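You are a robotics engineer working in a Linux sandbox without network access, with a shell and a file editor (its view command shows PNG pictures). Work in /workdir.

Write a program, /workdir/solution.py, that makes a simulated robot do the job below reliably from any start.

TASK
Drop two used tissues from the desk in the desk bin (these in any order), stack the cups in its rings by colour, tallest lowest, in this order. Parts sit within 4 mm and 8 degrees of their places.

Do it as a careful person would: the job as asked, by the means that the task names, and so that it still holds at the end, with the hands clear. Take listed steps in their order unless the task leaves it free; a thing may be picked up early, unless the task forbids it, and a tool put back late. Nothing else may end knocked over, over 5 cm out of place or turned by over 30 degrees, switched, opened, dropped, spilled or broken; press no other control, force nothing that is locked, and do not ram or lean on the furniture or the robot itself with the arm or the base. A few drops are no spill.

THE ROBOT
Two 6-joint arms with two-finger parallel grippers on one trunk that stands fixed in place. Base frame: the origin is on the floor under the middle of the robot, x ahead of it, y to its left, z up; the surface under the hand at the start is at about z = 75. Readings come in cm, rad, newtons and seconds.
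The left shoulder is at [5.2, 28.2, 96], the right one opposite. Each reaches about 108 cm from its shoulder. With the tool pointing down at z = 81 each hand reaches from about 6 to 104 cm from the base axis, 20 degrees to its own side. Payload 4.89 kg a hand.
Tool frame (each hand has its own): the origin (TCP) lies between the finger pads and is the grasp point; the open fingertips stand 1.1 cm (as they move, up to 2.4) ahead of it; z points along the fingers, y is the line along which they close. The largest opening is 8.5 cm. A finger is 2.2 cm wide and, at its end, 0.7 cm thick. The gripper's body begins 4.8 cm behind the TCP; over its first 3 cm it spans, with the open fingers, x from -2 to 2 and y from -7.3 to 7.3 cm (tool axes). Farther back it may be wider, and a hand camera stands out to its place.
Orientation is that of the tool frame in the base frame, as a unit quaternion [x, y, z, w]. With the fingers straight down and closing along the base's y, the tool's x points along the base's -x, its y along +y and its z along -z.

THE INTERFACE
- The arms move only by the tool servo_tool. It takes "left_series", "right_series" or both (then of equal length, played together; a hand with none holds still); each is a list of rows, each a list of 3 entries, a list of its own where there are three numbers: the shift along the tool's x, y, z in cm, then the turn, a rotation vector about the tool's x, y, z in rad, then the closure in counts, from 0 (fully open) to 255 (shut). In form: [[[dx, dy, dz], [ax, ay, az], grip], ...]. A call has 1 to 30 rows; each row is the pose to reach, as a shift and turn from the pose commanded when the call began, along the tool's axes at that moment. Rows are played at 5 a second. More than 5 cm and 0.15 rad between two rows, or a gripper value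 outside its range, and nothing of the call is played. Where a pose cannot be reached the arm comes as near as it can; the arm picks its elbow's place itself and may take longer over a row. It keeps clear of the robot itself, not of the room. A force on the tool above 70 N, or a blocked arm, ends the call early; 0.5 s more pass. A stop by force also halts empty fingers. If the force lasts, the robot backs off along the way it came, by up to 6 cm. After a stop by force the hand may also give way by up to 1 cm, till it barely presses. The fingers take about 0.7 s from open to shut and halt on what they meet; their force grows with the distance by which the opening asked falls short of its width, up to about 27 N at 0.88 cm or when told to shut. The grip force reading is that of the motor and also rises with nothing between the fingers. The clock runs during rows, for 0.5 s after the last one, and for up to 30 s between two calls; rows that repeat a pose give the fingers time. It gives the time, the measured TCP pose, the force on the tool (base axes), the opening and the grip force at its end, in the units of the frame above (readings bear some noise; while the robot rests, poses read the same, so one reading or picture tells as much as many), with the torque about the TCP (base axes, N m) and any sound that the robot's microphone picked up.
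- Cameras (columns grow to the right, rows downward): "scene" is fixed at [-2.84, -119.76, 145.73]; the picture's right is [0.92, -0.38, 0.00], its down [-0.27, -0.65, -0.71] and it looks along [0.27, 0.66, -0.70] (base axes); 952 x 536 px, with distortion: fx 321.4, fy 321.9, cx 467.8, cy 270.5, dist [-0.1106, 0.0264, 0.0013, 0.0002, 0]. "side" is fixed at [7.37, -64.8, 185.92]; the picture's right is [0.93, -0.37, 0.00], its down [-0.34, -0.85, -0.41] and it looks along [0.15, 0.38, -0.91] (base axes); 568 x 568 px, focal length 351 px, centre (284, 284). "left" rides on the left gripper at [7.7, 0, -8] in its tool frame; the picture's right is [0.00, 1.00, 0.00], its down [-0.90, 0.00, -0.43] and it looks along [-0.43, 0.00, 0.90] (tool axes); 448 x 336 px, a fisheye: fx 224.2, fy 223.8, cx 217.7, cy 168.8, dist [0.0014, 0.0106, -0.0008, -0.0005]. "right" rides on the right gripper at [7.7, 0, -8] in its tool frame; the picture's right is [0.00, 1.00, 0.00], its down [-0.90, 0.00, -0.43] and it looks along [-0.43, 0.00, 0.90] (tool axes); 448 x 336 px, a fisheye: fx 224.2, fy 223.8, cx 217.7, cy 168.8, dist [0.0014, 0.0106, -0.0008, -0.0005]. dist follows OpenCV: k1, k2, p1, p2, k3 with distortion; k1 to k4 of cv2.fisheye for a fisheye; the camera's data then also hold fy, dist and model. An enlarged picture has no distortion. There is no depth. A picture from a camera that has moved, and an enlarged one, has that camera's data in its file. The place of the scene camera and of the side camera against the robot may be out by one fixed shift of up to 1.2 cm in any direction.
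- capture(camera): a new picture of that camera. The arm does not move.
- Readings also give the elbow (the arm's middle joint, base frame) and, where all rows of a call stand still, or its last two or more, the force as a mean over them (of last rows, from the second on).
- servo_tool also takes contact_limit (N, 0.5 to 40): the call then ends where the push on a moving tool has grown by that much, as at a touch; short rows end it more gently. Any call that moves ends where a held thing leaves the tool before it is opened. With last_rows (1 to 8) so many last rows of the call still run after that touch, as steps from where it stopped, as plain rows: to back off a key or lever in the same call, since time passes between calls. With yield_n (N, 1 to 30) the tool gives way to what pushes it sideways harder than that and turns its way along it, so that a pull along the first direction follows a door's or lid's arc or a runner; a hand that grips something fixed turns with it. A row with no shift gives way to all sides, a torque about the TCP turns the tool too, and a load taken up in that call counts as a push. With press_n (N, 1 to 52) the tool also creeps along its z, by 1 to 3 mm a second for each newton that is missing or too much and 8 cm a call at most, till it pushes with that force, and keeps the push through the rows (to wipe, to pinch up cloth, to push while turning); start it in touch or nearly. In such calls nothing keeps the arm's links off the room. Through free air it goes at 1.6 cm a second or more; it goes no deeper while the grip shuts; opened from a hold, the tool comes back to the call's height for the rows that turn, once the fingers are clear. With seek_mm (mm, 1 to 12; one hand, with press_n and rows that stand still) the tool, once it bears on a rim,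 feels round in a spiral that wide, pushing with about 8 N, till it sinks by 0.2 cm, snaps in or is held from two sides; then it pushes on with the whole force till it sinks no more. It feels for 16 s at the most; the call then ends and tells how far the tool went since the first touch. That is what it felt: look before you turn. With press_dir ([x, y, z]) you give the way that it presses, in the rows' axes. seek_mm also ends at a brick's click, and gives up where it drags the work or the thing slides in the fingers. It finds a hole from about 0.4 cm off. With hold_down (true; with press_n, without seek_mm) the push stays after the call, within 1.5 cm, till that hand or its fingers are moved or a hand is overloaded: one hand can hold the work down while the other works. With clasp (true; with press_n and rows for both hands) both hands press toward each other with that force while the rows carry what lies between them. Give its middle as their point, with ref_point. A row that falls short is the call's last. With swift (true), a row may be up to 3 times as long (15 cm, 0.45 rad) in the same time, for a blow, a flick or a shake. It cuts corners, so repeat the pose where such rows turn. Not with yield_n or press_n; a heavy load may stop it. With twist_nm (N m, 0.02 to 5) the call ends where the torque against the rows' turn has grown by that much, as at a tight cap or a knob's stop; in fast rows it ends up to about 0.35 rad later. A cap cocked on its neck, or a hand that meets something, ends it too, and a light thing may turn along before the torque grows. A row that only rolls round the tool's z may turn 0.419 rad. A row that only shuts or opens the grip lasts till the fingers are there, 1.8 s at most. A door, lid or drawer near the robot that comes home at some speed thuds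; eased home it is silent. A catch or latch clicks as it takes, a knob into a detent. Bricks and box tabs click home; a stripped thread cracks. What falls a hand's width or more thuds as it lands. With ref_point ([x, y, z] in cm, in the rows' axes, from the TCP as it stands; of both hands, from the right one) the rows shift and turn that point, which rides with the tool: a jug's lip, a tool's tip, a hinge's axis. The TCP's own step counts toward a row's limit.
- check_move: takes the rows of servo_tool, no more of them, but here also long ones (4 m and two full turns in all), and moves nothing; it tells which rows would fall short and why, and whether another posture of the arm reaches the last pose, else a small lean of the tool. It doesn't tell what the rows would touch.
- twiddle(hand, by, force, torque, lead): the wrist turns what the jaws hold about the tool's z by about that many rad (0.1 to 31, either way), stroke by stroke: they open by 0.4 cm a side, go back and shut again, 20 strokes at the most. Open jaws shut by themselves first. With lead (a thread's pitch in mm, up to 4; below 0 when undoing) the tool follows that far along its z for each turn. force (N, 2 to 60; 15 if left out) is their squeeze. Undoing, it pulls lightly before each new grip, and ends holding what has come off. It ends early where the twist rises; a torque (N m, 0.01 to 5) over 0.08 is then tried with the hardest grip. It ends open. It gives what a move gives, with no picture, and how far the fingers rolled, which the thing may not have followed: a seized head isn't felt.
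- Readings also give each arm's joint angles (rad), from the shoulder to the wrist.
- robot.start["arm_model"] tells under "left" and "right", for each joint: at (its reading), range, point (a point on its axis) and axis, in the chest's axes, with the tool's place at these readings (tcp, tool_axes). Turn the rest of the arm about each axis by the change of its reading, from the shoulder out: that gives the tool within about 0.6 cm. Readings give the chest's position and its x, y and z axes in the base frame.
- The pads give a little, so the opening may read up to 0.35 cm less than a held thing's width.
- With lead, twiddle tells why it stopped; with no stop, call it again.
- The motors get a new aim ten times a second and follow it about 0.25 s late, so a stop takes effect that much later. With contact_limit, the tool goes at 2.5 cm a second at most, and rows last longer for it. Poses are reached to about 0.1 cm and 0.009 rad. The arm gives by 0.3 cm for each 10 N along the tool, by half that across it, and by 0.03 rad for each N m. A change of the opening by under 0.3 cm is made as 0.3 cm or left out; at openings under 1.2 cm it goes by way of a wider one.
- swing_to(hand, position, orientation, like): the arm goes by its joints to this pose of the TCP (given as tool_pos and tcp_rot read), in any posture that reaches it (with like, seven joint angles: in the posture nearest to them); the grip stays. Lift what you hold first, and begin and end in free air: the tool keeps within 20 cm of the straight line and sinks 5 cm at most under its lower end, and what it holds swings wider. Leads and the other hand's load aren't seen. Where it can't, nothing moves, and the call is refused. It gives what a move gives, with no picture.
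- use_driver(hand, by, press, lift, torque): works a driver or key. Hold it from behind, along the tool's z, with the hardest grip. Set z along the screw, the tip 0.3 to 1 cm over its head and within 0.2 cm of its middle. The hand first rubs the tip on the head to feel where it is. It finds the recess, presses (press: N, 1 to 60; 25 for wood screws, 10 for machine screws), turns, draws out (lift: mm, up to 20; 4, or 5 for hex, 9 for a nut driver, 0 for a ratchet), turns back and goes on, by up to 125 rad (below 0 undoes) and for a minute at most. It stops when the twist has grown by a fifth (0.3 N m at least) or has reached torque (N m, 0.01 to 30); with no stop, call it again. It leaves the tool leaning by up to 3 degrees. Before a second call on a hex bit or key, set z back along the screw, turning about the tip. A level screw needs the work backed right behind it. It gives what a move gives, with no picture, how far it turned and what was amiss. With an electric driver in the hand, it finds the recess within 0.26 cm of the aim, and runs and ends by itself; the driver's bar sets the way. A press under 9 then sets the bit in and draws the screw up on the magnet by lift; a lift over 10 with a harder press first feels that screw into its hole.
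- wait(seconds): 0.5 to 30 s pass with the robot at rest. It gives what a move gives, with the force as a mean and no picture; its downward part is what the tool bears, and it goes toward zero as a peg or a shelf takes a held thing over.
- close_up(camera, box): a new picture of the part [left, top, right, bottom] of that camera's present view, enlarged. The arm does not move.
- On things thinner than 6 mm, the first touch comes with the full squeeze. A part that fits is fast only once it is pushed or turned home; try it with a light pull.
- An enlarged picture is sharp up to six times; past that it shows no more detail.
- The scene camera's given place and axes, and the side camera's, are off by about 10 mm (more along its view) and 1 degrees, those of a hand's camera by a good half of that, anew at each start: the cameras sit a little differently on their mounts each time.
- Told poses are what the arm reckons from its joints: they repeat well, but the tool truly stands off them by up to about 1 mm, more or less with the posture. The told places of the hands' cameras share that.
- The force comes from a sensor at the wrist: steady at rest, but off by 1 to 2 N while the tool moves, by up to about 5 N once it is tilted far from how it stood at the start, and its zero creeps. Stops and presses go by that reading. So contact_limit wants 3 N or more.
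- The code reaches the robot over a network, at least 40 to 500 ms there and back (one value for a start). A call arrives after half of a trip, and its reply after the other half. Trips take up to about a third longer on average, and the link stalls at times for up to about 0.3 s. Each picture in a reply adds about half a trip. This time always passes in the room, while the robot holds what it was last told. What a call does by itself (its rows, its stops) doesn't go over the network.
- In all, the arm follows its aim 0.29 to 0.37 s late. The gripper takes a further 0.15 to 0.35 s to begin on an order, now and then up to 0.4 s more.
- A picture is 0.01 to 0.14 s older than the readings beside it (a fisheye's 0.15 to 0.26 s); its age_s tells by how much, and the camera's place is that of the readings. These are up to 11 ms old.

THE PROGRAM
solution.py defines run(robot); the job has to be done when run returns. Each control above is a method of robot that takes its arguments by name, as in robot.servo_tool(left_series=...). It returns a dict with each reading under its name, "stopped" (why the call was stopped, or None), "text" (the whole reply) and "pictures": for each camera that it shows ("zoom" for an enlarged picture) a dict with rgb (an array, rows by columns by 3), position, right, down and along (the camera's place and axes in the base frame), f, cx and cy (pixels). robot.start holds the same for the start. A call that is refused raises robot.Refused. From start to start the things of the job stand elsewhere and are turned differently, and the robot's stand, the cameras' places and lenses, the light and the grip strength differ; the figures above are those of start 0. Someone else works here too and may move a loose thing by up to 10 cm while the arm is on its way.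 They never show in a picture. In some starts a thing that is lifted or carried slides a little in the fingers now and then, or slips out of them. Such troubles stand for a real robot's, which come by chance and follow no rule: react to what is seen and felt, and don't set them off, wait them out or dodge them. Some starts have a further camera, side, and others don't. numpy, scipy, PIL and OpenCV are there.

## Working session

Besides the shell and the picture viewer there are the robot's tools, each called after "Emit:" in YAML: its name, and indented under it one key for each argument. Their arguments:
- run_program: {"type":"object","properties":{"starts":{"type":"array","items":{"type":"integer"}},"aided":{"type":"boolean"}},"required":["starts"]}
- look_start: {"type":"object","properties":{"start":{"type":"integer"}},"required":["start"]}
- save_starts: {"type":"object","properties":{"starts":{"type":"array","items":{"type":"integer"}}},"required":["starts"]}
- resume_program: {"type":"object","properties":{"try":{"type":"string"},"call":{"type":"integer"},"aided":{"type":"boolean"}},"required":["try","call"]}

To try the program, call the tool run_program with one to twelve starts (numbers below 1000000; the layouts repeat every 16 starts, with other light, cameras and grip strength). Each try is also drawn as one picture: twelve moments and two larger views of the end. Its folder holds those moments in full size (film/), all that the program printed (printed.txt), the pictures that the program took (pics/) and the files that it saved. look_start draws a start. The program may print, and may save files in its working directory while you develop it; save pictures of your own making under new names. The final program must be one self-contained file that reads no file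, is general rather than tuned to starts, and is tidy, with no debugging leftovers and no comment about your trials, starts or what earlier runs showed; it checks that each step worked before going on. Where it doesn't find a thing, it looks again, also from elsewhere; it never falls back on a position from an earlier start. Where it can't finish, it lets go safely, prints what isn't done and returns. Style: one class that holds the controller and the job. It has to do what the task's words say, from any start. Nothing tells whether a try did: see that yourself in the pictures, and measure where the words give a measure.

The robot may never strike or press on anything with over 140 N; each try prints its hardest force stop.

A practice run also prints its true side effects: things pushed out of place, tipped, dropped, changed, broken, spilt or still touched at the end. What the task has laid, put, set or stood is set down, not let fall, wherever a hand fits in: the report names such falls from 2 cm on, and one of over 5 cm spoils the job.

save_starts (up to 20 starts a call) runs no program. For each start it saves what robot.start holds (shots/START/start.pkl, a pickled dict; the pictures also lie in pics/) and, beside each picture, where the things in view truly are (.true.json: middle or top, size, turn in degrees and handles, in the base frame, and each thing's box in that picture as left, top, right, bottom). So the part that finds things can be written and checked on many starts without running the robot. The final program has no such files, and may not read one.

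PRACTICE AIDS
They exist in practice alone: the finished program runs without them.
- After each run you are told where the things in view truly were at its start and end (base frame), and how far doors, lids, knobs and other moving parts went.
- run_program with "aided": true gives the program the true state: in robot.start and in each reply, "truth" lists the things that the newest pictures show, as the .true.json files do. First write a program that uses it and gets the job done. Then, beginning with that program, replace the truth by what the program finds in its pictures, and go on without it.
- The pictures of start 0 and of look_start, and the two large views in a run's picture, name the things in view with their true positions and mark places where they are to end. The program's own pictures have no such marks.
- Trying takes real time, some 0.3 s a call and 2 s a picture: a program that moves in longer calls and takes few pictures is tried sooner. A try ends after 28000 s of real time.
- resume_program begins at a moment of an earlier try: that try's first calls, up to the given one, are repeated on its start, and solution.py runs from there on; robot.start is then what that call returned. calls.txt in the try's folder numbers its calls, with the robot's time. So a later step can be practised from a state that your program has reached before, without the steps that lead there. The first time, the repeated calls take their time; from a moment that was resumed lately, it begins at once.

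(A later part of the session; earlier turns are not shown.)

```bash
cd /workdir; sed -n 1,480p dev/sol.py
```

```text
"""Tidy the desk: drop two tissues in the desk bin, then stack the cups in the bin's rings.

The left hand takes the tissues and the right hand the cups. Everything is found with the two hand
cameras. Lengths are in cm and angles in rad. A pose is [x, y, z, yaw, lean x, lean y]: the tool
points down, turned by yaw about the vertical and then leaned about its own x and y.
"""
import re
from contextlib import suppress
from itertools import product
from types import SimpleNamespace as Record

import cv2
import numpy as np
from scipy.ndimage import gaussian_filter1d, maximum_filter
from scipy.optimize import least_squares, minimize
from scipy.sparse.csgraph import dijkstra
from scipy.spatial.distance import cdist
from scipy.spatial.transform import Rotation

UP = np.array([0.0, 0.0, 1.0])
DESK, DESK_SIZE = 75.0, np.array([60.0, 120.0, 0.0])
TRAVEL = 100.0                      # an empty hand clears everything within the work area here
OVERVIEW = 116.0
TISSUE_VANTAGES, CUP_VANTAGE = ((38.0, 38.0), (42.0, 18.0), (52.0, 8.0), (52.0, 34.0)), (38.0, -26.0)
WORK_DEPTH = 43.0                   # the work area reaches this far from the desk's front edge
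PARKED = np.array([54.0, 29.0, 150.0, 0.0, 0.0, -0.8])      # the left hand, high over the right arm
CAMERA = np.array([7.7, 0.0, -8.0])
LEANS = (0.0, 0.3, -0.3, 0.55, -0.55)
SLANTS = np.linspace(-0.75, 0.75, 11)       # leans of the hand at a fallen cup
GENTLY = dict(step=0.5, contact_limit=4)
PUSH = 0.22                         # how far past its seat a cup is aimed, so that it beds in
QUARTERS = np.arange(4) * np.pi / 2
NUDGES = np.vstack([np.zeros(3), 0.6 * np.eye(3), -0.6 * np.eye(3)])
ARM_BASE = np.array([6.0, 42.0])    # of the left arm; the right one is its mirror image
WRIST_BACK, WRIST_LINK, FOREARM_OUT = 24.2, 10.0, 13.3
# What flanks the desk: how far beyond its side edge, and from how far behind its front edge on.
FLANKS = {'left': (3.5, -50.0), 'right': (-1.5, 27.0)}

BOX_HALF, BOX_TOP, PLATE_TOP = 10.0, DESK + 9.3, DESK + 0.8
RING_OUT = 15.4                     # from the middle of the box to the line of the two rings

# radius, foot: of the rim's bead and of the base; height: of the bead over the base; depth: of the
# grasp point under the bead; approach, by_rim, by_foot, release: closures of the fingers, in counts.
WHITE = dict(colour='white', radius=3.70, foot=2.65, depth=0.7,
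             approach=0, by_rim=(28, 50), by_foot=(76, 102), release=10)
BROWN = dict(colour='brown', radius=3.06, foot=2.3, depth=-0.1,
             approach=30, by_rim=(66, 85), by_foot=(92, 116), release=50)
TALL = Record(name='tall cup', height=11.38, **WHITE)
SHORT = Record(name='short cup', height=9.48, **WHITE)
COFFEE = Record(name='coffee cup', height=5.88, **BROWN)
# side: along the line of the rings; step: by how much a nested cup's rim stands over the one below.
RINGS = (dict(colour='white', side=5.0, radius=3.45, top=DESK + 3.8, step=2.6, cups=(TALL, SHORT)),
         dict(colour='brown', side=-5.0, radius=3.10, top=DESK + 3.0, step=2.2, cups=(COFFEE,) * 3))

# Colours as log(red / green) and log(green / blue), less those of the desk's wood.
TISSUE_TINT = (-0.14, -0.18)
BOX_TINT = (-0.11, 0.03)
WHITE_TINT = (-0.17, -0.14)


class DeskTidier:
    """The controller of both arms, the vision and the job. A setback raises RuntimeError."""

    def __init__(self, robot):
        self.robot = robot
        self.left, self.right = (
            Record(name=name, side=side, pose=np.zeros(6), counts=0, mount=np.zeros(6), wood=None, edge=None)
            for name, side in (('left', 1), ('right', -1)))
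        self.note(robot.start)
        self.knocks = self.setbacks = 0
        self.front = None
        self.bin = None
        self.rings = [Record(centre=None, rims=[], twists=0, blocked=False, **ring) for ring in RINGS]
        self.cups = []
        self.held = None
        self.spare = None
        self.dropped = 0
        self.calibrated = self.measured = self.checked = False

    # ------------------------------------------------------------------ moving the arms

    @staticmethod
    def attitude(pose):
        """The tool's axes, as columns, at a pose."""
        return (Rotation.from_euler('z', pose[3]) * Rotation.from_quat([0, 1, 0, 0])
                * Rotation.from_rotvec([pose[4], pose[5], 0])).as_matrix()

    @staticmethod
    def turn(source, target):
        """The shortest rotation vector that takes one unit vector to another."""
        axis = np.cross(source, target)
        sine = np.linalg.norm(axis)
        return axis * np.arctan2(sine, np.dot(source, target)) / max(sine, 1e-9)

    def note(self, reply):
        """Take over a reply's readings. The yaw is kept unwrapped."""
        for arm in (self.left, self.right):
            if arm.name + '_tool_pos' not in reply:
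                continue
            arm.axes = Rotation.from_quat(reply[arm.name + '_tcp_rot']).as_matrix()
            lean = self.turn(UP, -arm.axes[2])
            plumb = arm.axes @ Rotation.from_rotvec(lean).as_matrix()
            yaw = np.arctan2(-plumb[0, 1], plumb[1, 1])
            yaw += 2 * np.pi * round((arm.pose[3] - yaw) / (2 * np.pi))
            arm.pose = np.r_[reply[arm.name + '_tool_pos'], yaw, -lean[:2]]
            arm.opening = reply[arm.name + '_opening']
            arm.squeeze = reply[arm.name + '_finger_force']

    def row(self, arm, pose):
        """A pose as a row of servo_tool."""
        shift = arm.axes.T @ (pose[:3] - arm.pose[:3])
        turn = Rotation.from_matrix(arm.axes.T @ self.attitude(pose)).as_rotvec()
        return [shift.tolist(), turn.tolist(), int(arm.counts)]

    @staticmethod
    def between(start, end, step, angle):
        """Poses from start (left out) to end, at most step and angle apart."""
        way = np.subtract(end, start)
        count = int(np.ceil(max(1, np.linalg.norm(way[:3]) / step, abs(way[3:]).sum() / angle)))
        return [start + way * k / count for k in range(1, count + 1)]

    @staticmethod
    def at_height(pose, z):
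        return np.r_[pose[:2], z, pose[3:]]

    def move(self, arm, *poses, step=3.0, **limits):
        """Go through the poses, clear of what flanks the desk. Tells whether the last one was reached."""
        line, path = [arm.pose], [arm.pose]
        for pose in poses:
            line += self.between(line[-1], pose, step, 0.12)
        for pose in line[1:]:
            path += self.between(path[-1], self.inboard(arm, pose), step + 0.3, 0.13)
        while len(path) > 1:
            start, part, path = path[0], path[1:23], path[22:]
            stopped = self.play(arm, part + part[-1:] * (1 if len(path) > 1 else 2), **limits)
            if stopped and ('blocked' in stopped or 'passed its limit' in stopped):
                self.knocks += 1
                self.play(arm, self.between(arm.pose, start, 2.0, 0.06)[:4])
                raise RuntimeError(f'the {arm.name} arm met something')
            if stopped:
                self.note(self.robot.wait(seconds=0.5))
            miss = part[-1] - arm.pose
            if np.linalg.norm(miss[:3]) > 0.5 or abs(miss[3:]).sum() > 0.03:
                return False
        return True

    def play(self, arm, poses, **limits):
        """One servo call. Gives the reason why it was stopped, or None."""
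        reply = self.robot.servo_tool(**{arm.name + '_series': [self.row(arm, p) for p in poses]}, **limits)
        arm.pose = poses[len(poses) // 2]
        self.note(reply)
        return reply['stopped']

    def grip(self, arm, counts, rows=2):
        """Set the fingers without moving the hand."""
        arm.counts = counts
        still = [[[0, 0, 0], [0, 0, 0], counts]] * rows
        self.note(self.robot.servo_tool(**{arm.name + '_series': still}))

    def rise(self, arm, z=TRAVEL):
        if arm.pose[2] < z - 0.5:
            self.move(arm, self.at_height(arm.pose, z))

    def travel(self, arm, pose):
        """Up, across and down to a pose. Tells whether it was reached."""
        self.rise(arm)
        above = self.at_height(pose, max(pose[2], TRAVEL))
        if not (self.move(arm, above) or self.move(arm, above)):
            return False
        return pose[2] >= TRAVEL or self.move(arm, pose, step=1.5)

    def reachable(self, arm, pose):
        """Whether the arm gets to a pose, coming from above."""
        path = self.between(arm.pose, self.at_height(pose, max(pose[2], TRAVEL)), 50.0, 1.0) + [pose]
        text = self.robot.check_move(**{arm.name + '_series': [self.row(arm, p) for p in path]})['text']
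        short = re.search(r'fall short: row ([\d, ]+)', text)
        return not short or max(map(int, re.findall(r'\d+', short[1]))) < len(path) - 1

    @staticmethod
    def yaws(arm, point, span=2.6):
        """The yaws that the wrist's range allows at a point."""
        way = point[:2] - ARM_BASE * (1, arm.side)
        return np.arctan2(way[1], way[0]) + 0.25 * arm.side + np.linspace(-span, span, 53)

    def overhead(self, point, z, yaw):
        """The pose at height z that puts the hand's camera straight over a point."""
        pose = np.r_[point[:2], z, yaw, 0, 0]
        pose[:2] -= (self.attitude(pose) @ CAMERA)[:2]
        return pose

    # ------------------------------------------------------------------ room for the hand

    def overreach(self, arm, pose):
        """How far the hand, or the forearm that rides outboard of it, is in what flanks the desk."""
        if arm.edge is None:
            return -np.inf
        axes = self.attitude(pose)
        wrist = pose[:3] - WRIST_BACK * axes[:, 2]
        way = wrist[:2] - ARM_BASE * (1, arm.side)
        pan = np.arctan2(way[1], way[0]) + arm.side * np.arcsin(min(FOREARM_OUT / np.linalg.norm(way), 1))
        outboard = arm.side * np.array([-np.sin(pan), np.cos(pan), 0])
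        link = arm.side * np.cross(outboard, axes[:, 2])
        forearm = wrist + WRIST_LINK * link / np.linalg.norm(link) + FOREARM_OUT * outboard
        hand = pose[:3] + np.array([CAMERA, (0, 5, -5), (0, -5, -5), (0, 3, 0), (0, -3, 0)]) @ axes.T
        balls = [(forearm, 6.0), (wrist, 6.0)] + [(point, 2.6) for point in hand]
        beyond, behind = FLANKS[arm.name]
        return max(min(arm.side * (point[1] - arm.edge) - beyond, point[0] - self.front - behind) + radius
                   for point, radius in balls)

    def inboard(self, arm, pose):
        """A pose, shifted sideways till it is clear of what flanks the desk."""
        pose = pose.copy()
        while self.overreach(arm, pose) > 0:
            pose[1] -= 0.25 * arm.side
        return pose

    @staticmethod
    def outline(opening):
        """Points that fill the hand and the wrist, in the tool frame."""
        tip = np.interp(opening, [0, 3, 5.4, 7, 8.5], [2.4, 2.35, 2.05, 1.65, 1.1])
        pad = opening / 2
        blocks = [((-1.1, 1.1), (pad, pad + 1.35), (tip - 4.3, tip)),
                  ((-1.4, 1.4), (pad, pad + 3.15), (-7.0, tip - 4.3)),
                  ((-2.0, 2.0), (0, pad + 1.0), (-7.0, tip - 5.5)),
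                  ((-1.4, 1.4), (0, 6.9), (-9.0, -7.0)),
                  ((-5.5, 9.9), (0, 1.7), (-12.0, -8.3)),
                  ((-3.8, 3.8), (0, 3.8), (-22.0, -10.0))]
        points = []
        for block, pitch in zip(blocks, (0.8, 0.8, 1.2, 1.2, 1.2, 2.5)):
            axes = [np.linspace(a, b, int((b - a) / pitch) + 2) for a, b in block]
            points.append(np.stack(np.meshgrid(*axes), -1).reshape(-1, 3))
        points = np.vstack(points)
        return np.vstack([points, points * [1, -1, 1]])

    def posts(self, skip=None):
        """What stands on the desk, but for skip, as upright cylinders: rows of x, y, radius, top."""
        edge = np.linspace(-BOX_HALF, BOX_HALF, 33)
        wall = [point for t in edge for s in (-BOX_HALF, BOX_HALF) for point in ((s, t), (t, s))]
        posts = [[*xy, 0.2, BOX_TOP + 0.3] for xy in self.on_bin(wall)]
        for ring in self.rings:
            if ring.rims and ring is not skip:
                posts.append([*ring.centre, ring.cups[0].radius + 0.1, ring.rims[-1][2] + 0.15])
            else:
                posts.append([*ring.centre, ring.radius, ring.top])
        for cup in self.cups:
            if cup is not skip:
                top = cup.centre[2] + 0.15 + cup.kind.radius * np.hypot(*cup.axis[:2])
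                posts += [[*(cup.centre - cup.axis * t)[:2], cup.kind.radius + 0.1, top]
                          for t in np.linspace(0, cup.kind.height - cup.kind.foot, 3)]
        return np.array(posts)

    @staticmethod
    def beside(points, posts):
        """The level gap between each point and each post."""
        return cdist(points[:, :2], posts[:, :2]) - posts[:, 2]

    def clearance(self, pose, outline, posts):
        """The least gap between the hand at a pose and the posts or the desk."""
        points = pose[:3] + outline @ self.attitude(pose).T
        points = points[points[:, 2] < max(posts[:, 3].max(), pose[2]) + 3]
        gaps = np.maximum(self.beside(points, posts), points[:, 2:] - posts[:, 3])
        return gaps.min() if points[:, 2].min() > DESK + 0.2 else -1.0

    def headroom(self, pose, outline, posts):
        """The height at which an outline in the tool frame passes safely over the posts and the desk."""
        points = self.at_height(pose, 0)[:3] + outline @ self.attitude(pose).T
        ground = np.where(self.beside(points, posts) < 1.3, posts[:, 3], DESK + 0.5).max(1)
        return (ground + 1.8 - points[:, 2]).max()

    def route(self, start, goal, posts):
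        """Poses 1.25 cm apart from start to goal, over the bare desk where there is a way round things."""
        nodes = self.grid((self.front + 23, self.right.edge + 55), (17.5, 45), 2.5, DESK).reshape(-1, 3)
        nodes = np.vstack([start[:3], goal[:3], nodes])[:, :2]
        risk = np.interp(self.beside(nodes, posts).min(1), (2.5, 7.5), (9, 1))
        risk += [10 * self.over_box(node) + np.interp(self.inset(node), (3, 8), (10, 0)) for node in nodes]
        spans = cdist(nodes, nodes) + 1e-3
        graph = np.where(spans < 6, spans, 30 * spans) * (risk[:, None] + risk)
        onward, chain = dijkstra(graph, indices=1, return_predecessors=True)[1], [0]
        while chain[-1] != 1:
            chain.append(onward[chain[-1]])
        along = np.r_[0, np.cumsum(spans[chain[:-1], chain[1:]])]
        count = 2 + int(max(along[-1] / 1.25, abs(goal - start)[3:].sum() / 0.06))
        poses = np.linspace(start, goal, count)
        for k in (0, 1):
            poses[:, k] = np.interp(np.linspace(0, along[-1], count), along, nodes[chain, k])
        return poses

    def choose(self, arm, poses, openings, skip=None, wanted=1.5):
        """The roomiest pose within reach, with little turning and leaning; None if there is none."""
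        outline = np.vstack([self.outline(opening) for opening in openings])
        posts = self.posts(skip)
        poses = np.reshape([pose for pose in poses if self.overreach(arm, pose) < -0.7], (-1, 6))
        gaps = np.array([self.clearance(pose, outline, posts) for pose in poses])
        worth = (np.minimum(gaps, wanted) - 0.1 * abs(poses[:, 3]) - 2.5 * abs(poses[:, 5])
                 - 0.1 * abs(poses[:, 3] - arm.pose[3]))
        for k in np.argsort(-worth)[:60]:
            wrist = poses[k, :3] - WRIST_BACK * self.attitude(poses[k])[:, 2]
            if (gaps[k] > 0.15 and (abs(poses[k, 5]) < 0.4 or wrist[0] < self.front + WORK_DEPTH + 2)
                    and self.reachable(arm, poses[k])):
                return poses[k]
        return None

    # ------------------------------------------------------------------ camera geometry

    def look(self, arm):
        """A picture of the arm's camera, with its tints and the camera's data."""
        picture = self.robot.capture(camera=arm.name)['pictures'][arm.name]
        return self.make_view(arm, picture)

    def make_view(self, arm, picture):
        rgb = np.asarray(picture['rgb'], np.float32)
        u, _, vt = np.linalg.svd(np.array([picture[k] for k in ('right', 'down', 'along')]).T)
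        log = np.log(cv2.GaussianBlur(rgb, (0, 0), 0.8) + 4)
        view = Record(arm=arm, rgb=rgb, place=np.array(picture['position'], float), axes=u @ vt,
                      focal=np.array([picture['f'], picture['fy']]), lens=picture['dist'],
                      middle=np.array([picture['cx'], picture['cy']]),
                      tint=np.dstack([-np.diff(log, axis=2), log[..., 1]]))
        if arm.wood is None:
            arm.wood = self.wood_tint(view)
        view.tint[..., :2] -= arm.wood
        return view

    @staticmethod
    def camera(view, mount=None):
        """The camera's place and axes, corrected for how it sits on its mount."""
        mount = view.arm.mount if mount is None else mount
        return view.place + view.axes @ mount[:3], view.axes @ Rotation.from_rotvec(mount[3:]).as_matrix()

    def project(self, view, points):
        """The pixels at which points in the room show."""
        place, axes = self.camera(view)
        local = (points - place) @ axes
        radial = np.hypot(local[..., 0], local[..., 1]) + 1e-9
        angle = np.arctan2(radial, local[..., 2])
        scale = angle * np.polyval([*view.lens[::-1], 1], angle ** 2) / radial
        return (view.middle + view.focal * local[..., :2] * scale[..., None]).astype(np.float32)

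    def sample(self, view, image, points):
        """An image's values where a grid of points in the room shows; NaN outside the picture."""
        return cv2.remap(image, self.project(view, points), None, cv2.INTER_CUBIC, borderValue=(np.nan,) * 4)

    @staticmethod
    def grid(centre, half, pitch, z, yaw=0.0):
        """A level grid of points about a centre, turned by yaw."""
        u, v = np.meshgrid(*(np.arange(-h, h + pitch / 2, pitch) for h in np.broadcast_to(half, 2)),
                           indexing='ij')
        cos, sin = np.cos(yaw), np.sin(yaw)
        return np.dstack([centre[0] + u * cos - v * sin, centre[1] + u * sin + v * cos, z + 0 * u])

    def at_level(self, view, point, z):
        """Where the camera's ray through a point meets the height z."""
        place = self.camera(view)[0]
        return place + (point - place) * (z - place[2]) / (point[2] - place[2])

    # ------------------------------------------------------------------ the desk and the bin

    def wood_tint(self, view):
        """The colour of the desk: the reddest of the colours that cover much of the view."""
        tints = self.sample(view, view.tint, self.grid(view.arm.pose, (20, 45), 1.0, DESK))
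        tints = tints[tints[..., 2] > 3.4][:, :2]
        edges = np.arange(-0.2, 0.6, 0.01)
        counts = cv2.GaussianBlur(np.histogram2d(*tints.T, bins=edges)[0], (0, 0), 2)
        peaks = (counts == cv2.dilate(counts, np.ones((7, 7)))) & (counts > 0.2 * counts.max())
        mode = edges[np.argwhere(peaks)[-1]] + 0.005
        return np.median(tints[np.linalg.norm(tints - mode, axis=1) < 0.04], axis=0)

    @staticmethod
    def is_wood(tint):
        return (abs(tint[..., 0]) < 0.055) & (abs(tint[..., 1]) < 0.09) & (tint[..., 2] > 3.3)

    @staticmethod
    def is_tissue(tint):
        return (np.linalg.norm(tint[..., :2] - TISSUE_TINT, axis=-1) < 0.075) & (tint[..., 2] > 3.9)

    @staticmethod
    def is_cup(tint, kind):
        if kind.colour == 'brown':
            return (tint[..., 0] > 0.1) & (tint[..., 2] > 2.7)
        return (abs(tint[..., :2] - WHITE_TINT) < (0.1, 0.12)).all(axis=-1) & (tint[..., 2] > 3.7)

    @staticmethod
    def is_box(tint):
        return (abs(tint[..., :2] - BOX_TINT) < (0.06, 0.12)).all(axis=-1)

    @staticmethod
    def is_plate(tint):
        return (tint[..., 0] < -0.25) & (tint[..., 1] > -0.2)

    def map_desk(self, view):
        """Find the desk's front edge, and its edge on the side of the view's arm, where the wood ends."""
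        arm = view.arm
        points = self.grid(arm.pose, (30, 45), 0.5, DESK)[:, ::arm.side]
        wood = self.is_wood(self.sample(view, view.tint, points))
        starts = (wood[2:] & ~wood[:-2])[:55, 40:120].mean(1)
        row = starts.argmax() + 1
        ends = (wood[:, :-2] & ~wood[:, 2:])[row + 2:row + 62, 105:].mean(0)
        if starts.max() < 0.3 or ends.max() < 0.3:
            raise RuntimeError("the desk's edges are not to be seen")
        self.front, arm.edge = points[row, 0, 0], points[0, 106 + ends.argmax(), 1]

    def overview(self, arm, vantage):
        """A view of the desk from high over a place."""
        self.travel(arm, np.r_[vantage, OVERVIEW, 0, 0, 0])
        view = self.look(arm)
        if arm.edge is None:
            self.map_desk(view)
        return view

    def inset(self, point, depth=WORK_DEPTH):
        """How far a point lies inside the part of the desk that reaches that deep from its front edge."""
        sides = [arm.side * (arm.edge - point[1]) for arm in (self.left, self.right) if arm.edge is not None]
        return min(point[0] - self.front, self.front + depth - point[0], *sides)

    def on_bin(self, points):
        """Points of the bin's frame (middle of the box, x toward the rings) in the base frame."""
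        cos, sin = np.cos(self.bin.yaw), np.sin(self.bin.yaw)
        return self.bin.centre + np.asarray(points) @ [[cos, sin], [-sin, cos]]

    def find_box(self, view, around, half):
        """The square top of the bin's box: its middle and its yaw up to quarter turns, or None."""
        image = np.dstack([view.tint * np.float32([3, 2, 1]), self.is_box(view.tint).astype(np.float32)])
        pitch, best = 0.4, Record(score=0.3, centre=None)
        reach = round(BOX_HALF / pitch)
        for yaw in np.radians(np.arange(0, 90, 2)):
            points = self.grid(around, half + BOX_HALF, pitch, BOX_TOP, yaw)
            flat = self.sample(view, image, points)
            slopes = [np.nan_to_num(np.linalg.norm(np.gradient(flat[..., :3], axis=k), axis=2) / 0.08)
                      .clip(0, 1) for k in (0, 1)]
            sides = [np.roll(cv2.blur(slopes[k] - slopes[1 - k], size), shift, k)
                     for k, size in enumerate(((43, 3), (3, 43))) for shift in (reach, -reach)]
            filled = cv2.blur(np.nan_to_num(flat[..., 3]), (47, 47))
            score = (np.mean(sides, 0) + np.min(sides, 0)) / 2 * np.minimum(filled / 0.25, 1)
            peak = np.unravel_index(score.argmax(), score.shape)
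            if score[peak] > best.score:
                best = Record(score=score[peak], centre=points[peak][:2], yaw=yaw)
        return None if best.centre is None else best

    def find_bin(self, arm, vantages):
        """Find the box, then look from above it for the side with the green plate and the rings."""
        for vantage in vantages:
            box = self.find_box(self.overview(arm, vantage), vantage, 42.0)
            if box is None:
                continue
            self.travel(arm, self.overhead(box.centre, OVERVIEW, 0.0))
            view = self.look(arm)
            box = self.find_box(view, box.centre, 12.0)
            if box is None:
                continue
            yaws = box.yaw + QUARTERS
            strips = [self.grid(box.centre + 16.5 * np.array([np.cos(yaw), np.sin(yaw)]), (3, 9.5), 0.4,
                                PLATE_TOP, yaw) for yaw in yaws]
            green = [self.is_plate(self.sample(view, view.tint, strip)).mean() for strip in strips]
            if max(green) > 0.12 or self.bin:
                likely = green if max(green) > 0.12 else np.cos(yaws - self.bin.yaw)
                self.place_bin(box.centre, yaws[np.argmax(likely)])
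                return
        raise RuntimeError('the desk bin is not to be seen')

    def place_bin(self, centre, yaw):
        self.bin = Record(centre=centre, yaw=yaw)
        for ring in self.rings:
            ring.centre = self.on_bin([RING_OUT, ring.side])

    # ------------------------------------------------------------------ rims and rings

    def find_circles(self, view, image, around, half, radii, axis=UP):
        """Thin bright circles in an image, as (middle, radius) in a plane through a point, clearest first."""
        pitch = 0.16
        offsets = self.grid((0, 0), np.add(half, 5.0), pitch, 0.0)
        points = around + offsets @ Rotation.from_rotvec(self.turn(UP, axis)).as_matrix().T
        flat = cv2.GaussianBlur(np.log(self.sample(view, image, points).clip(0) + 20), (0, 0), 1.0)
        xx, yy, xy = (np.nan_to_num(cv2.Sobel(flat, -1, *order)) for order in ((2, 0), (0, 2), (1, 1)))
        ridge = ((np.hypot((xx - yy) / 2, xy) - (xx + yy) / 2) / 0.08).clip(0, 1)
        across = np.arctan2(-xy, (yy - xx) / 2)
        u, v = np.meshgrid(*[np.arange(-32, 33) * pitch] * 2)
        scores = []
        for radius in radii:
            band = np.exp(-0.5 * ((np.hypot(u, v) - radius) / 0.13) ** 2)
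            scores.append(sum(cv2.filter2D(ridge * wave(across), -1,
                                           band * wave(2 * np.arctan2(v, u)) / band.sum())
```

```bash
cd /workdir; sed -n 480,930p dev/sol.py
```

```text
                                           band * wave(2 * np.arctan2(v, u)) / band.sum())
                              for wave in (np.cos, np.sin)))
        scores = np.array(scores) * (abs(offsets[..., :2]) <= half).all(axis=2)
        peaks = (scores == maximum_filter(scores, (7, 15, 15))) & (scores > 0.35)
        return [(points[i, j], radii[k]) for k, i, j in np.argwhere(peaks)[np.argsort(-scores[peaks])[:16]]]

    def spokes(self, axis, count):
        """Unit vectors all round an axis."""
        angles = np.arange(count) * 2 * np.pi / count
        level = np.stack([np.cos(angles), np.sin(angles), 0 * angles], 1)
        return Rotation.from_rotvec(self.turn(UP, axis)).apply(level)

    def trace(self, view, image, centre, axis, radius, window, outer):
        """Points of a bright bead near a circle: along its middle, or along its outer edge."""
        pitch, flank = 0.04, 12 if outer else 8
        radii = radius + np.arange(-window - flank * pitch, window + flank * pitch, pitch)
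        spokes = self.spokes(axis, 216)
        values = self.sample(view, image, centre + spokes[:, None] * radii[:, None])
        values = gaussian_filter1d(values.reshape(72, 3, -1).mean(1), 1.0)
        seen = np.isfinite(values).all(1)
        values, spokes = values[seen], spokes[1::3][seen]
        crest = values[:, flank:-flank]
        height = (crest - np.maximum(values[:, :-2 * flank], values[:, 2 * flank:])) / (crest + 10)
        offset = np.arange(len(radii)) - flank - height.argmax(1)[:, None]
        slope, lines, edges = np.gradient(values, axis=1), np.arange(len(values)), []
        for sign in (-1,) if outer else (1, -1):
            near = (sign * offset <= 0) & (abs(offset) <= flank)
            k = np.where(near, sign * slope, -np.inf).argmax(1).clip(1, len(radii) - 2)
            a, b, c = (sign * slope[lines, k + j] for j in (-1, 0, 1))
            edges.append(radii[k] + pitch * (0.5 * (a - c) / np.minimum(a - 2 * b + c, -1e-9)).clip(-1, 1))
        return (centre + spokes * np.mean(edges, 0)[:, None])[height.max(1) > 0.04]

    def fit_circle(self, view, centre, axis, radius, give=None, outer=False):
        """Fit a rim of known radius from a guess; support is the share of it that was seen.

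        With give, the rim may be tilted, and is bent in by that much along the line of the fingers.
        """
        tilts, dent = give is not None, give or 0.0
        image = view.rgb[..., 0].copy() if outer else view.rgb[..., 1:].mean(2)
        place = self.camera(view)[0]
        for window in (0.55, 0.3, 0.25):
            rays = self.trace(view, image, centre, axis, radius - 0.2 * outer - dent / 2, window, outer) - place
            if len(rays) < 25:
                return None
            sideways = self.spokes(axis, 4)[:2]

            def unpack(x):
                normal = axis + x[3:] @ sideways if tilts else axis
                return centre + x[:3], normal / np.linalg.norm(normal)

            def misses(x):
                middle, normal = unpack(x)
                hits = place - middle + rays * ((middle - place) @ normal / (rays @ normal))[:, None]
                return np.linalg.norm(hits, axis=1) - radius + dent * (hits @ view.arm.axes[:, 1] / radius) ** 2

            fit = least_squares(misses, np.zeros(5 if tilts else 3), loss='cauchy', f_scale=window / 6,
                                max_nfev=20)
            centre, axis = unpack(fit.x)
        return Record(centre=centre, axis=axis, support=np.sum(abs(fit.fun) < 0.09) / 72)

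    def best_rim(self, view, guesses, radius, give):
        """The best supported of the tilted rims that lie near guesses of (centre, axis), or None."""
        best = Record(support=0.45, centre=None)
        for centre, axis in guesses:
            rim = self.fit_circle(view, centre, axis, radius, give)
            if (rim and rim.support > best.support + 0.03 and np.linalg.norm(rim.centre - centre) < 1.5
                    and rim.axis @ axis > 0.95):
                best = rim
                if best.support > 0.9:
                    break
        return None if best.centre is None else best

    def wall_tint(self, view, rim, radius):
        """The colour just inside a rim."""
        points = rim.centre + self.spokes(rim.axis, 36)[:, None] * radius * np.array([[0.7], [0.8]])
        return np.median(np.nan_to_num(self.sample(view, view.tint, points)).reshape(-1, 3), axis=0)

    def find_rims(self, view, kind, around, half, low, high, axis=UP):
        """The rims of cups of one colour between two heights: level ones, or ones tilted about as an axis."""
        place, z = self.camera(view)[0], (low + high) / 2
        small, large = (kind.radius * (place[2] - z) / (place[2] - end) for end in (low, high))
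        rims = []
        for middle, radius in self.find_circles(view, view.rgb[..., 1:].mean(2), np.r_[around[:2], z], half,
                                                np.arange(small, min(large, 4.7) + 0.06, 0.12), axis):
            guess = place + (middle - place) * kind.radius / radius
            rim = self.fit_circle(view, guess, axis, kind.radius, None if axis is UP else 0.0)
            if rim is None or rim.support < 0.6 or not low < rim.centre[2] < high:
                continue
            redness = self.wall_tint(view, rim, kind.radius)[0]
            fresh = all(np.linalg.norm((rim.centre - other.centre)[:2]) > 3 for other in rims)
            if fresh and (redness > 0.08 if kind.colour == 'brown' else -0.25 < redness < 0.03):
                rims.append(rim)
        return rims

    def find_standing(self, view, around, half, slack=1.0):
        """The cups that stand on the desk; slack is how far out their rims' heights may seem."""
        cups = []
        for kinds in ((TALL, SHORT), (COFFEE,)):
            low, high = DESK + kinds[-1].height - slack, DESK + kinds[0].height + slack
            for cup in self.find_rims(view, kinds[0], around, half, low, high):
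                cup.kind = min(kinds, key=lambda kind: abs(cup.centre[2] - DESK - kind.height))
                cup.fallen = False
                cups.append(cup)
        return cups

    def calibrate(self):
        """Work out how the right camera sits on its mount, from cups seen in several postures."""
        arm = self.right
        cups = self.scan_cups(self.overview(arm, CUP_VANTAGE), 2.5)
        if len(cups) < 3:
            raise RuntimeError('too few cups are to be seen')
        middle = np.mean([cup.centre[:2] for cup in cups], axis=0)
        views = []
        for dx, dy, z, yaw in ((0, -12, 114, 0), (0, -4, 102, 1.2), (3, 0, 98, 0), (0, 4, 102, -1.2),
                               (0, 18, 114, 0)):
            self.travel(arm, np.r_[middle + (dx, dy), z, yaw, 0, 0])
            views.append(self.look(arm))
        for slack in (2.5, 1.2):
            self.adjust_mount(views, [self.find_standing(view, middle, 25.0, slack) for view in views])
        self.calibrated = True

    def adjust_mount(self, views, sightings):
        """Fit the mount and the cups' places to the directions in which the cups were seen."""
        marks, seen = [], []
        for view, cups in zip(views, sightings):
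            place, axes = self.camera(view)
            for cup in cups:
                same = [k for k, mark in enumerate(marks) if mark.kind.colour == cup.kind.colour
                        and np.linalg.norm((mark.centre - cup.centre)[:2]) < 4]
                seen.append((view, same[0] if same else len(marks), (cup.centre - place) @ axes))
                marks += [] if same else [cup]
        if len(seen) - len(marks) < 8:
            raise RuntimeError('the cups were not seen from enough places')
        brown = [mark.kind is COFFEE for mark in marks]

        def misses(x):
            centres, errors = x[6:].reshape(-1, 3), [x[:3] / 0.7, x[3:6] / 0.012]
            for view, k, local in seen:
                place, axes = self.camera(view, x[:6])
                miss = (centres[k] - place) @ axes - local
                ray = local / np.linalg.norm(local)
                errors.append((miss - 0.9 * (miss @ ray) * ray) / 0.06)
            return np.concatenate(errors + [(centres[brown, 2] - DESK - COFFEE.height) / 0.03])

        x = np.r_[self.right.mount, np.ravel([mark.centre for mark in marks])]
        for loss in ('soft_l1', 'cauchy'):
            fit = least_squares(misses, x, loss=loss, f_scale=2.0, x_scale='jac', max_nfev=60)
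            x = fit.x
        if np.median(abs(fit.fun)) > 1.5:
            raise RuntimeError('the views of the cups disagree')
        self.right.mount = x[:6]

    def vantages(self, first):
        """Places from which to look over the desk, the nearest to the first one first."""
        others = [np.array([x, y], float) for x in (38, 54) for y in (-44, -24, -2, 22)]
        return [np.array(first, float)] + sorted(others, key=lambda p: np.linalg.norm(p - first))

    def scan_cups(self, view, slack=1.0):
        """The cups in an overview that stand on the desk outside the rings."""
        cups = self.find_standing(view, view.arm.pose[:2] + (5, 0), (30.0, 36.0), slack)
        return [cup for cup in cups if self.inset(cup.centre, WORK_DEPTH + 8) > -3 and not self.ring_at(cup.centre)]

    def ring_at(self, point):
        return next((ring for ring in self.rings if ring.centre is not None
                     and np.linalg.norm(point[:2] - ring.centre) < 3), None)

    def seat(self, ring, level):
        """The height of the rim of a ring's cup of that level (0: the lowest) on a level desk."""
        return PLATE_TOP + ring.cups[0].height + level * ring.step

    @staticmethod
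    def mouth(ring):
        """The height of a ring's top cup's rim, or of the empty ring."""
        return ring.rims[-1][2] if ring.rims else ring.top

    def read_ring(self, view, ring):
        """From a view from above a ring, tell where it is, and note the rim of the top cup in it."""
        rims = self.find_rims(view, ring.cups[0], ring.centre, 2.5, self.seat(ring, 0) - 1.0,
                              self.seat(ring, len(ring.rims)) + 3.5)
        ring.blocked = False
        if rims:
            top = max((rim.centre for rim in rims), key=lambda centre: centre[2])
            ring.rims = [rim for rim in ring.rims[:len(ring.cups) - 1] if rim[2] < top[2] - 1.2] + [top]
            return top[:2]
        for middle, _ in self.find_circles(view, view.rgb[..., 0].copy(), np.r_[ring.centre, ring.top], 2.5,
                                           ring.radius - np.array([0.4, 0.3, 0.2, 0.1])):
            edge = self.fit_circle(view, middle, UP, ring.radius, outer=True)
            if edge and edge.support > 0.5 and abs(edge.centre[2] - ring.top) < 1.8:
                ring.rims = []
                return self.at_level(view, edge.centre, ring.top)[:2]
        ring.blocked = True
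        raise RuntimeError(f'the {ring.colour} ring is not to be seen')

    def place_for(self, ring, level):
        """Where the rim of a ring's cup of that level belongs."""
        return ring.rims[level - 1] + ring.step * UP if level else np.r_[ring.centre, self.seat(ring, 0)]

    def sits_well(self, ring, slack):
        """Whether a ring's top cup is in line with what holds it, and at most slack too high."""
        if not ring.rims:
            return True
        miss = ring.rims[-1] - self.place_for(ring, len(ring.rims) - 1)
        return np.linalg.norm(miss[:2]) < 0.45 and miss[2] < (slack if ring.rims[1:] else 0.9)

    def inspect(self, ring, yaw=0.0):
        """Take the empty hand's camera over a ring and read it."""
        self.travel(self.right, self.overhead(ring.centre, TRAVEL, yaw))
        return self.read_ring(self.look(self.right), ring)

    def measure_bin(self):
        """Find the bin and read its rings, which give its exact place unless it is where it was."""
        known = self.bin
        self.find_bin(self.right, self.vantages(known.centre if known else (42, 5)))
        if self.measured and (np.linalg.norm(self.bin.centre - known.centre) < 0.9
                              and np.cos(self.bin.yaw - known.yaw) > np.cos(0.05)):
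            self.place_bin(known.centre, known.yaw)
            for ring in self.rings:
                with suppress(RuntimeError):
                    self.inspect(ring)
            return
        self.measured = False
        white, brown = (self.inspect(ring) for ring in self.rings)
        line = white - brown
        if abs(np.linalg.norm(line) - (self.rings[0].side - self.rings[1].side)) > 0.6:
            raise RuntimeError('the two rings were not seen at their distance')
        yaw = np.arctan2(-line[0], line[1])
        self.place_bin((white + brown) / 2 - RING_OUT * np.array([np.cos(yaw), np.sin(yaw)]), yaw)
        for ring in self.rings:
            ring.rims = [np.r_[ring.rims[-1][:2], rim[2]] for rim in ring.rims]
        self.measured = True

    # ------------------------------------------------------------------ cups that have fallen over

    def silhouette(self, view, cup, margin=0.0):
        """The mask of a cup in a view, grown by a margin."""
        kind, spokes = cup.kind, self.spokes(cup.axis, 20)
        points = np.vstack([cup.centre + margin * cup.axis + spokes * (kind.radius + margin),
                            cup.centre - (kind.height + margin) * cup.axis + spokes * (kind.foot + margin)])
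        hull = cv2.convexHull(np.round(self.project(view, points) * 16).astype(np.int32))
        return cv2.fillConvexPoly(np.zeros(view.rgb.shape[:2], np.uint8), hull, 1, cv2.LINE_8, 4)

    def stray_colour(self, view, kind):
        """Where a view has the colour of a kind of cup; faint off the desk and on known cups and rings."""
        image = cv2.morphologyEx(self.is_cup(view.tint, kind).astype(np.float32), cv2.MORPH_CLOSE,
                                 np.ones((5, 5)))
        corners = np.r_[self.front, self.right.edge, DESK] + DESK_SIZE * np.array([(0, 0, 0), (1, 0, 0),
                                                                                   (1, 1, 0), (0, 1, 0)])
        border = np.vstack([np.linspace(a, b, 30) for a, b in zip(corners, np.roll(corners, 1, 0))])
        image *= cv2.fillPoly(np.full_like(image, 0.4), [self.project(view, border).astype(np.int32)], 1.0)
        stacks = [Record(centre=np.r_[ring.centre, top], axis=UP,
                         kind=Record(radius=ring.radius, foot=ring.radius, height=top - PLATE_TOP))
                  for ring in self.rings for top in [self.mouth(ring)]]
        for cup in self.cups + stacks:
            image[self.silhouette(view, cup, 0.3) > 0] *= 0.4
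        return image

    def fit_fallen(self, sights, kind, middle):
        """Fit the outline of a cup on the desk to (view, colour image) pairs: lying, or else upside down."""
        lying = np.arctan2(kind.height, kind.radius + 0.1 - kind.foot)

        def unpack(x):
            heading, tilt = ((x[2] / 5, lying) if len(x) == 3 else
                             (np.arctan2(x[3], x[2]), np.pi - min(np.hypot(*x[2:]) / 10, 0.45)))
            axis = np.array([np.sin(tilt) * np.cos(heading), np.sin(tilt) * np.sin(heading), np.cos(tilt)])
            centre = np.r_[x[:2] + axis[:2] * kind.height / 2, DESK + (kind.radius + 0.1) * np.sin(tilt)]
            return Record(kind=kind, axis=axis, centre=centre, middle=x[:2], heading=heading, fallen=True)

        def cost(x):
            cup, contrast = unpack(x), 0.0
            for view, image in sights:
                inner, outer = (self.silhouette(view, cup, margin) for margin in (0.05, 1.0))
                contrast += cv2.mean(image, inner)[0] - cv2.mean(image, outer - inner)[0]
            return -contrast / len(sights)

        fits = []
        for x in [np.r_[middle, 5 * heading] for heading in QUARTERS] + [np.r_[middle, 0, 0]]:
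            for size in (1.5, 0.5):
                simplex = x + np.vstack([0 * x, size * np.eye(len(x))])
                x = minimize(cost, x, method='Nelder-Mead',
                             options=dict(initial_simplex=simplex, xatol=size / 10, fatol=0.01)).x
            fits.append(Record(support=-cost(x), **vars(unpack(x))))
        return max(fits, key=lambda fit: fit.support)

    def find_leaning(self, views, kind, around, ground):
        """The cup whose rim shows best in some views, leaning any way with its foot near a height, or None."""
        known = [cup.centre for cup in self.cups] + [rim for ring in self.rings for rim in ring.rims]
        axes = [np.cos(tilt) * UP + np.sin(tilt) * spoke for tilt in np.arange(0.1, 1.2, 0.2)
                for spoke in self.spokes(UP, int(4 + 26 * np.sin(tilt)))]
        rims = []
        for view, axis in product(views, axes):
            z = ground + kind.height * axis[2] + kind.foot * np.hypot(*axis[:2])
            centre = np.r_[around + 0.65 * kind.height * axis[:2], z]
            sight = self.camera(view)[0] - centre
            if sight @ axis < 0.55 * np.linalg.norm(sight):
                continue
            for rim in self.find_rims(view, kind, centre, 3.5, z - 2.5, z + 2.5, axis):
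                if rim.axis[2] > 0.3 and all(np.linalg.norm(rim.centre - point) > 1.0 for point in known):
                    again = [self.best_rim(other, [(rim.centre, rim.axis)], kind.radius, 0.0) for other in views]
                    rims.append((sum(fit.support for fit in again if fit), rim))
        if not rims:
            return None
        rim = max(rims, key=lambda pair: pair[0])[1]
        return Record(kind=kind, fallen=True, middle=(rim.centre - rim.axis * kind.height / 2)[:2],
                      heading=np.arctan2(rim.axis[1], rim.axis[0]), **vars(rim))

    def spot_fallen(self, view, kind):
        """What looks like a fallen cup of a kind in an overview, the likeliest first."""
        image = self.stray_colour(view, kind)
        points = self.grid(view.arm.pose, (30, 34), 0.5, DESK + 3)
        flat = np.nan_to_num(self.sample(view, image, points))
        blob = cv2.GaussianBlur(flat, (0, 0), 3.5) - cv2.GaussianBlur(flat, (0, 0), 10)
        peaks = (blob == cv2.dilate(blob, np.ones((15, 15)))) & (blob > 0.22)
        spots = [point for point in points[peaks][np.argsort(-blob[peaks])]
                 if self.inset(point, WORK_DEPTH + 8) > -2
                 and (kind is COFFEE or not self.over_box(self.at_level(view, point, BOX_TOP), -1.0))]
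        cups = [self.fit_fallen([(view, image)], kind, spot[:2]) for spot in spots[:4]]
        return sorted((cup for cup in cups if cup.support > 0.45), key=lambda cup: -cup.support)

    def examine(self, kind, middle, ground=DESK + 1.0):
        """Look from close above and all round at what may be a fallen cup. Gives the cup, or None."""
        views = []
        for shift in ((0.0, 0.0), (-6.0, 11.0), (11.0, 0.0), (-6.0, -11.0)):
            over = np.maximum(middle + shift, (26.0, -np.inf))
            self.travel(self.right, self.overhead(over, max(TRAVEL + 2, ground + 20), 0.0))
            views.append(self.look(self.right))
            self.note_standing(views[-1])
            if kind not in self.missing():
                return None
        return self.measure_fallen(views, kind, middle, ground)

    def measure_fallen(self, views, kind, middle, ground):
        """From close views: a leaning cup whose rim shows, else one that lies or is upside down, else None."""
        flat = self.fit_fallen([(view, self.stray_colour(view, kind)) for view in views], kind, middle)
        return self.find_leaning(views, kind, middle, ground) or (flat if flat.support > 0.58 else None)

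    def tilted_rim(self, view, cup):
        return self.best_rim(view, [(cup.centre + off, cup.axis) for off in NUDGES], cup.kind.radius, 0.0)

    def bare_spot(self, view):
        """The roomiest patch of bare desk that the right hand reaches with ease, or None."""
        points = self.grid((max(self.front + 25, 49), self.right.edge + 33), (10, 22), 0.5, DESK)
        wood = self.is_wood(self.sample(view, view.tint, points)).astype(np.uint8)
        points = points[cv2.erode(cv2.medianBlur(wood, 3), np.ones((13, 13))) > 0][::5]
        room = [min(gap, self.inset(point) + 2, 4 - self.overreach(self.right, np.r_[point, 0, 0, 0]))
                for point, gap in zip(points, self.beside(points, self.posts()).min(1))]
        return points[np.argmax(room), :2] if room else None

    # ------------------------------------------------------------------ the tissues

    def find_tissues(self, view):
        """The middles of the pale, creased patches in the work area outside the box, the widest first."""
        pitch = 0.25
        points = self.grid(view.arm.pose, (32, 45), pitch, DESK + 1.5)
        tint = np.nan_to_num(self.sample(view, view.tint, points))
        mask = cv2.morphologyEx(self.is_tissue(tint).astype(np.uint8), cv2.MORPH_CLOSE, np.ones((3, 3)))
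        room = cv2.distanceTransform(np.pad(mask, 1), cv2.DIST_L2, 5)[1:-1, 1:-1] * pitch
        inner = (room > 0.7) + 1e-6
        fine, coarse = (cv2.GaussianBlur(tint[..., 2] * inner, (0, 0), sigma)
                        / cv2.GaussianBlur(inner, (0, 0), sigma) for sigma in (1, 4))
        tissues = []
        while room.max() > 2.6:
            peak = np.unravel_index(room.argmax(), room.shape)
            point, radius = points[peak], room[peak]
            distance = np.linalg.norm(points - point, axis=2)
            room[distance < radius + 4.5] = 0
            if (np.median(abs(fine - coarse)[distance < radius - 0.7]) > 0.022 and self.inset(point) > 1
                    and not self.over_box(self.at_level(view, point, BOX_TOP))):
                tissues.append(point[:2])
        return tissues

    def over_box(self, point, margin=0.0):
        way = point[:2] - self.bin.centre
        cos, sin = np.cos(self.bin.yaw), np.sin(self.bin.yaw)
        return max(abs(way @ (cos, sin)), abs(way @ (-sin, cos))) < BOX_HALF + margin

    def holds_tissue(self):
        """Whether tissue hangs round the left fingertips."""
        arm, view = self.left, self.look(self.left)
        patch = self.grid((1.5, 0), (1.0, 1.0), 0.2, 3.0) @ arm.axes.T + arm.pose[:3]
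        return self.is_tissue(self.sample(view, view.tint, patch)).mean() > 0.5

    def pinch_pose(self, spot):
        """The lowest pose with room to pinch at a spot: on the desk, on a ring or on the box's wall."""
        for ground in (DESK, RINGS[0]['top'], BOX_TOP + 0.3):
            poses = [np.r_[spot, ground + 2.6 + 0.7 * abs(lean), yaw, 0, lean]
                     for lean in LEANS[:3] for yaw in self.yaws(self.left, spot)]
            pose = self.choose(self.left, poses, (8.5, 4.0), wanted=3.0)
            if pose is not None:
                return pose
        raise RuntimeError('there is no room to take a tissue')

    def pick_tissue(self, spot):
        """Pinch up the tissue near a spot, following it if it is moved meanwhile."""
        arm = self.left
        self.grip(arm, 0)
        for _ in range(4):
            pose = self.pinch_pose(spot)
            if not self.travel(arm, self.at_height(pose, 96.0)):
                raise RuntimeError('the left hand does not get over a tissue')
            near = [p for p in self.find_tissues(self.look(arm)) if np.linalg.norm(p - spot) < 13]
            if not near:
                raise RuntimeError('a tissue is no longer where it was')
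            spot = min(near, key=lambda p: np.linalg.norm(p - spot))
            if np.linalg.norm(spot - pose[:2]) < 2.0:
                break
        else:
            raise RuntimeError('a tissue does not lie still')
        self.move(arm, self.at_height(pose, max(BOX_TOP, pose[2]) + 3.5), step=2.0)
        view = self.look(arm)
        if self.is_tissue(self.sample(view, view.tint, self.grid(pose, 2.0, 0.3, DESK + 1.5))).mean() < 0.6:
            raise RuntimeError('a tissue is no longer under the hand')
        self.move(arm, pose, **GENTLY)
        self.grip(arm, 255, rows=5)
        self.move(arm, self.at_height(pose, TRAVEL), step=2.0)
        if not self.holds_tissue():
            raise RuntimeError('the fingers did not get the tissue')

    def drop_tissue(self, shift):
        """Lower the held tissue into the box, shift cm from its middle, and let it go."""
        arm = self.left
        self.travel(arm, self.overhead(self.bin.centre, TRAVEL + 6, 0.0))
        box = self.find_box(self.look(arm), self.bin.centre, 12.0)
        if box is not None:
            turned = (box.yaw - self.bin.yaw + np.pi / 4) % (np.pi / 2) - np.pi / 4
            self.place_bin(box.centre, self.bin.yaw + turned)
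        pose = np.r_[self.bin.centre + (0, shift), BOX_TOP - 1.0, 0, 0, 0]
        if not self.travel(arm, self.at_height(pose, TRAVEL)):
            raise RuntimeError('the left hand does not get over the bin')
        if not self.holds_tissue():
            raise RuntimeError('the tissue slipped out of the fingers')
        self.move(arm, self.at_height(pose, BOX_TOP + 5), step=1.5)
        self.move(arm, pose, **GENTLY)
        self.grip(arm, 60, rows=5)
        self.rise(arm)

    def clear_tissue(self):
        """Drop one more tissue in the bin. Tells whether none was left on the desk."""
        arm = self.left
        if not self.checked:
            self.find_bin(arm, TISSUE_VANTAGES)
            self.checked = True
        for vantage in TISSUE_VANTAGES[:1 if self.dropped >= 2 else None]:
            tissues = self.find_tissues(self.overview(arm, vantage))
            if tissues:
                self.pick_tissue(tissues[self.setbacks // 2 % len(tissues)])
                self.drop_tissue(1.5 if self.dropped else -1.5)
                self.dropped += 1
                return False
        return True

    def free_left(self):
```

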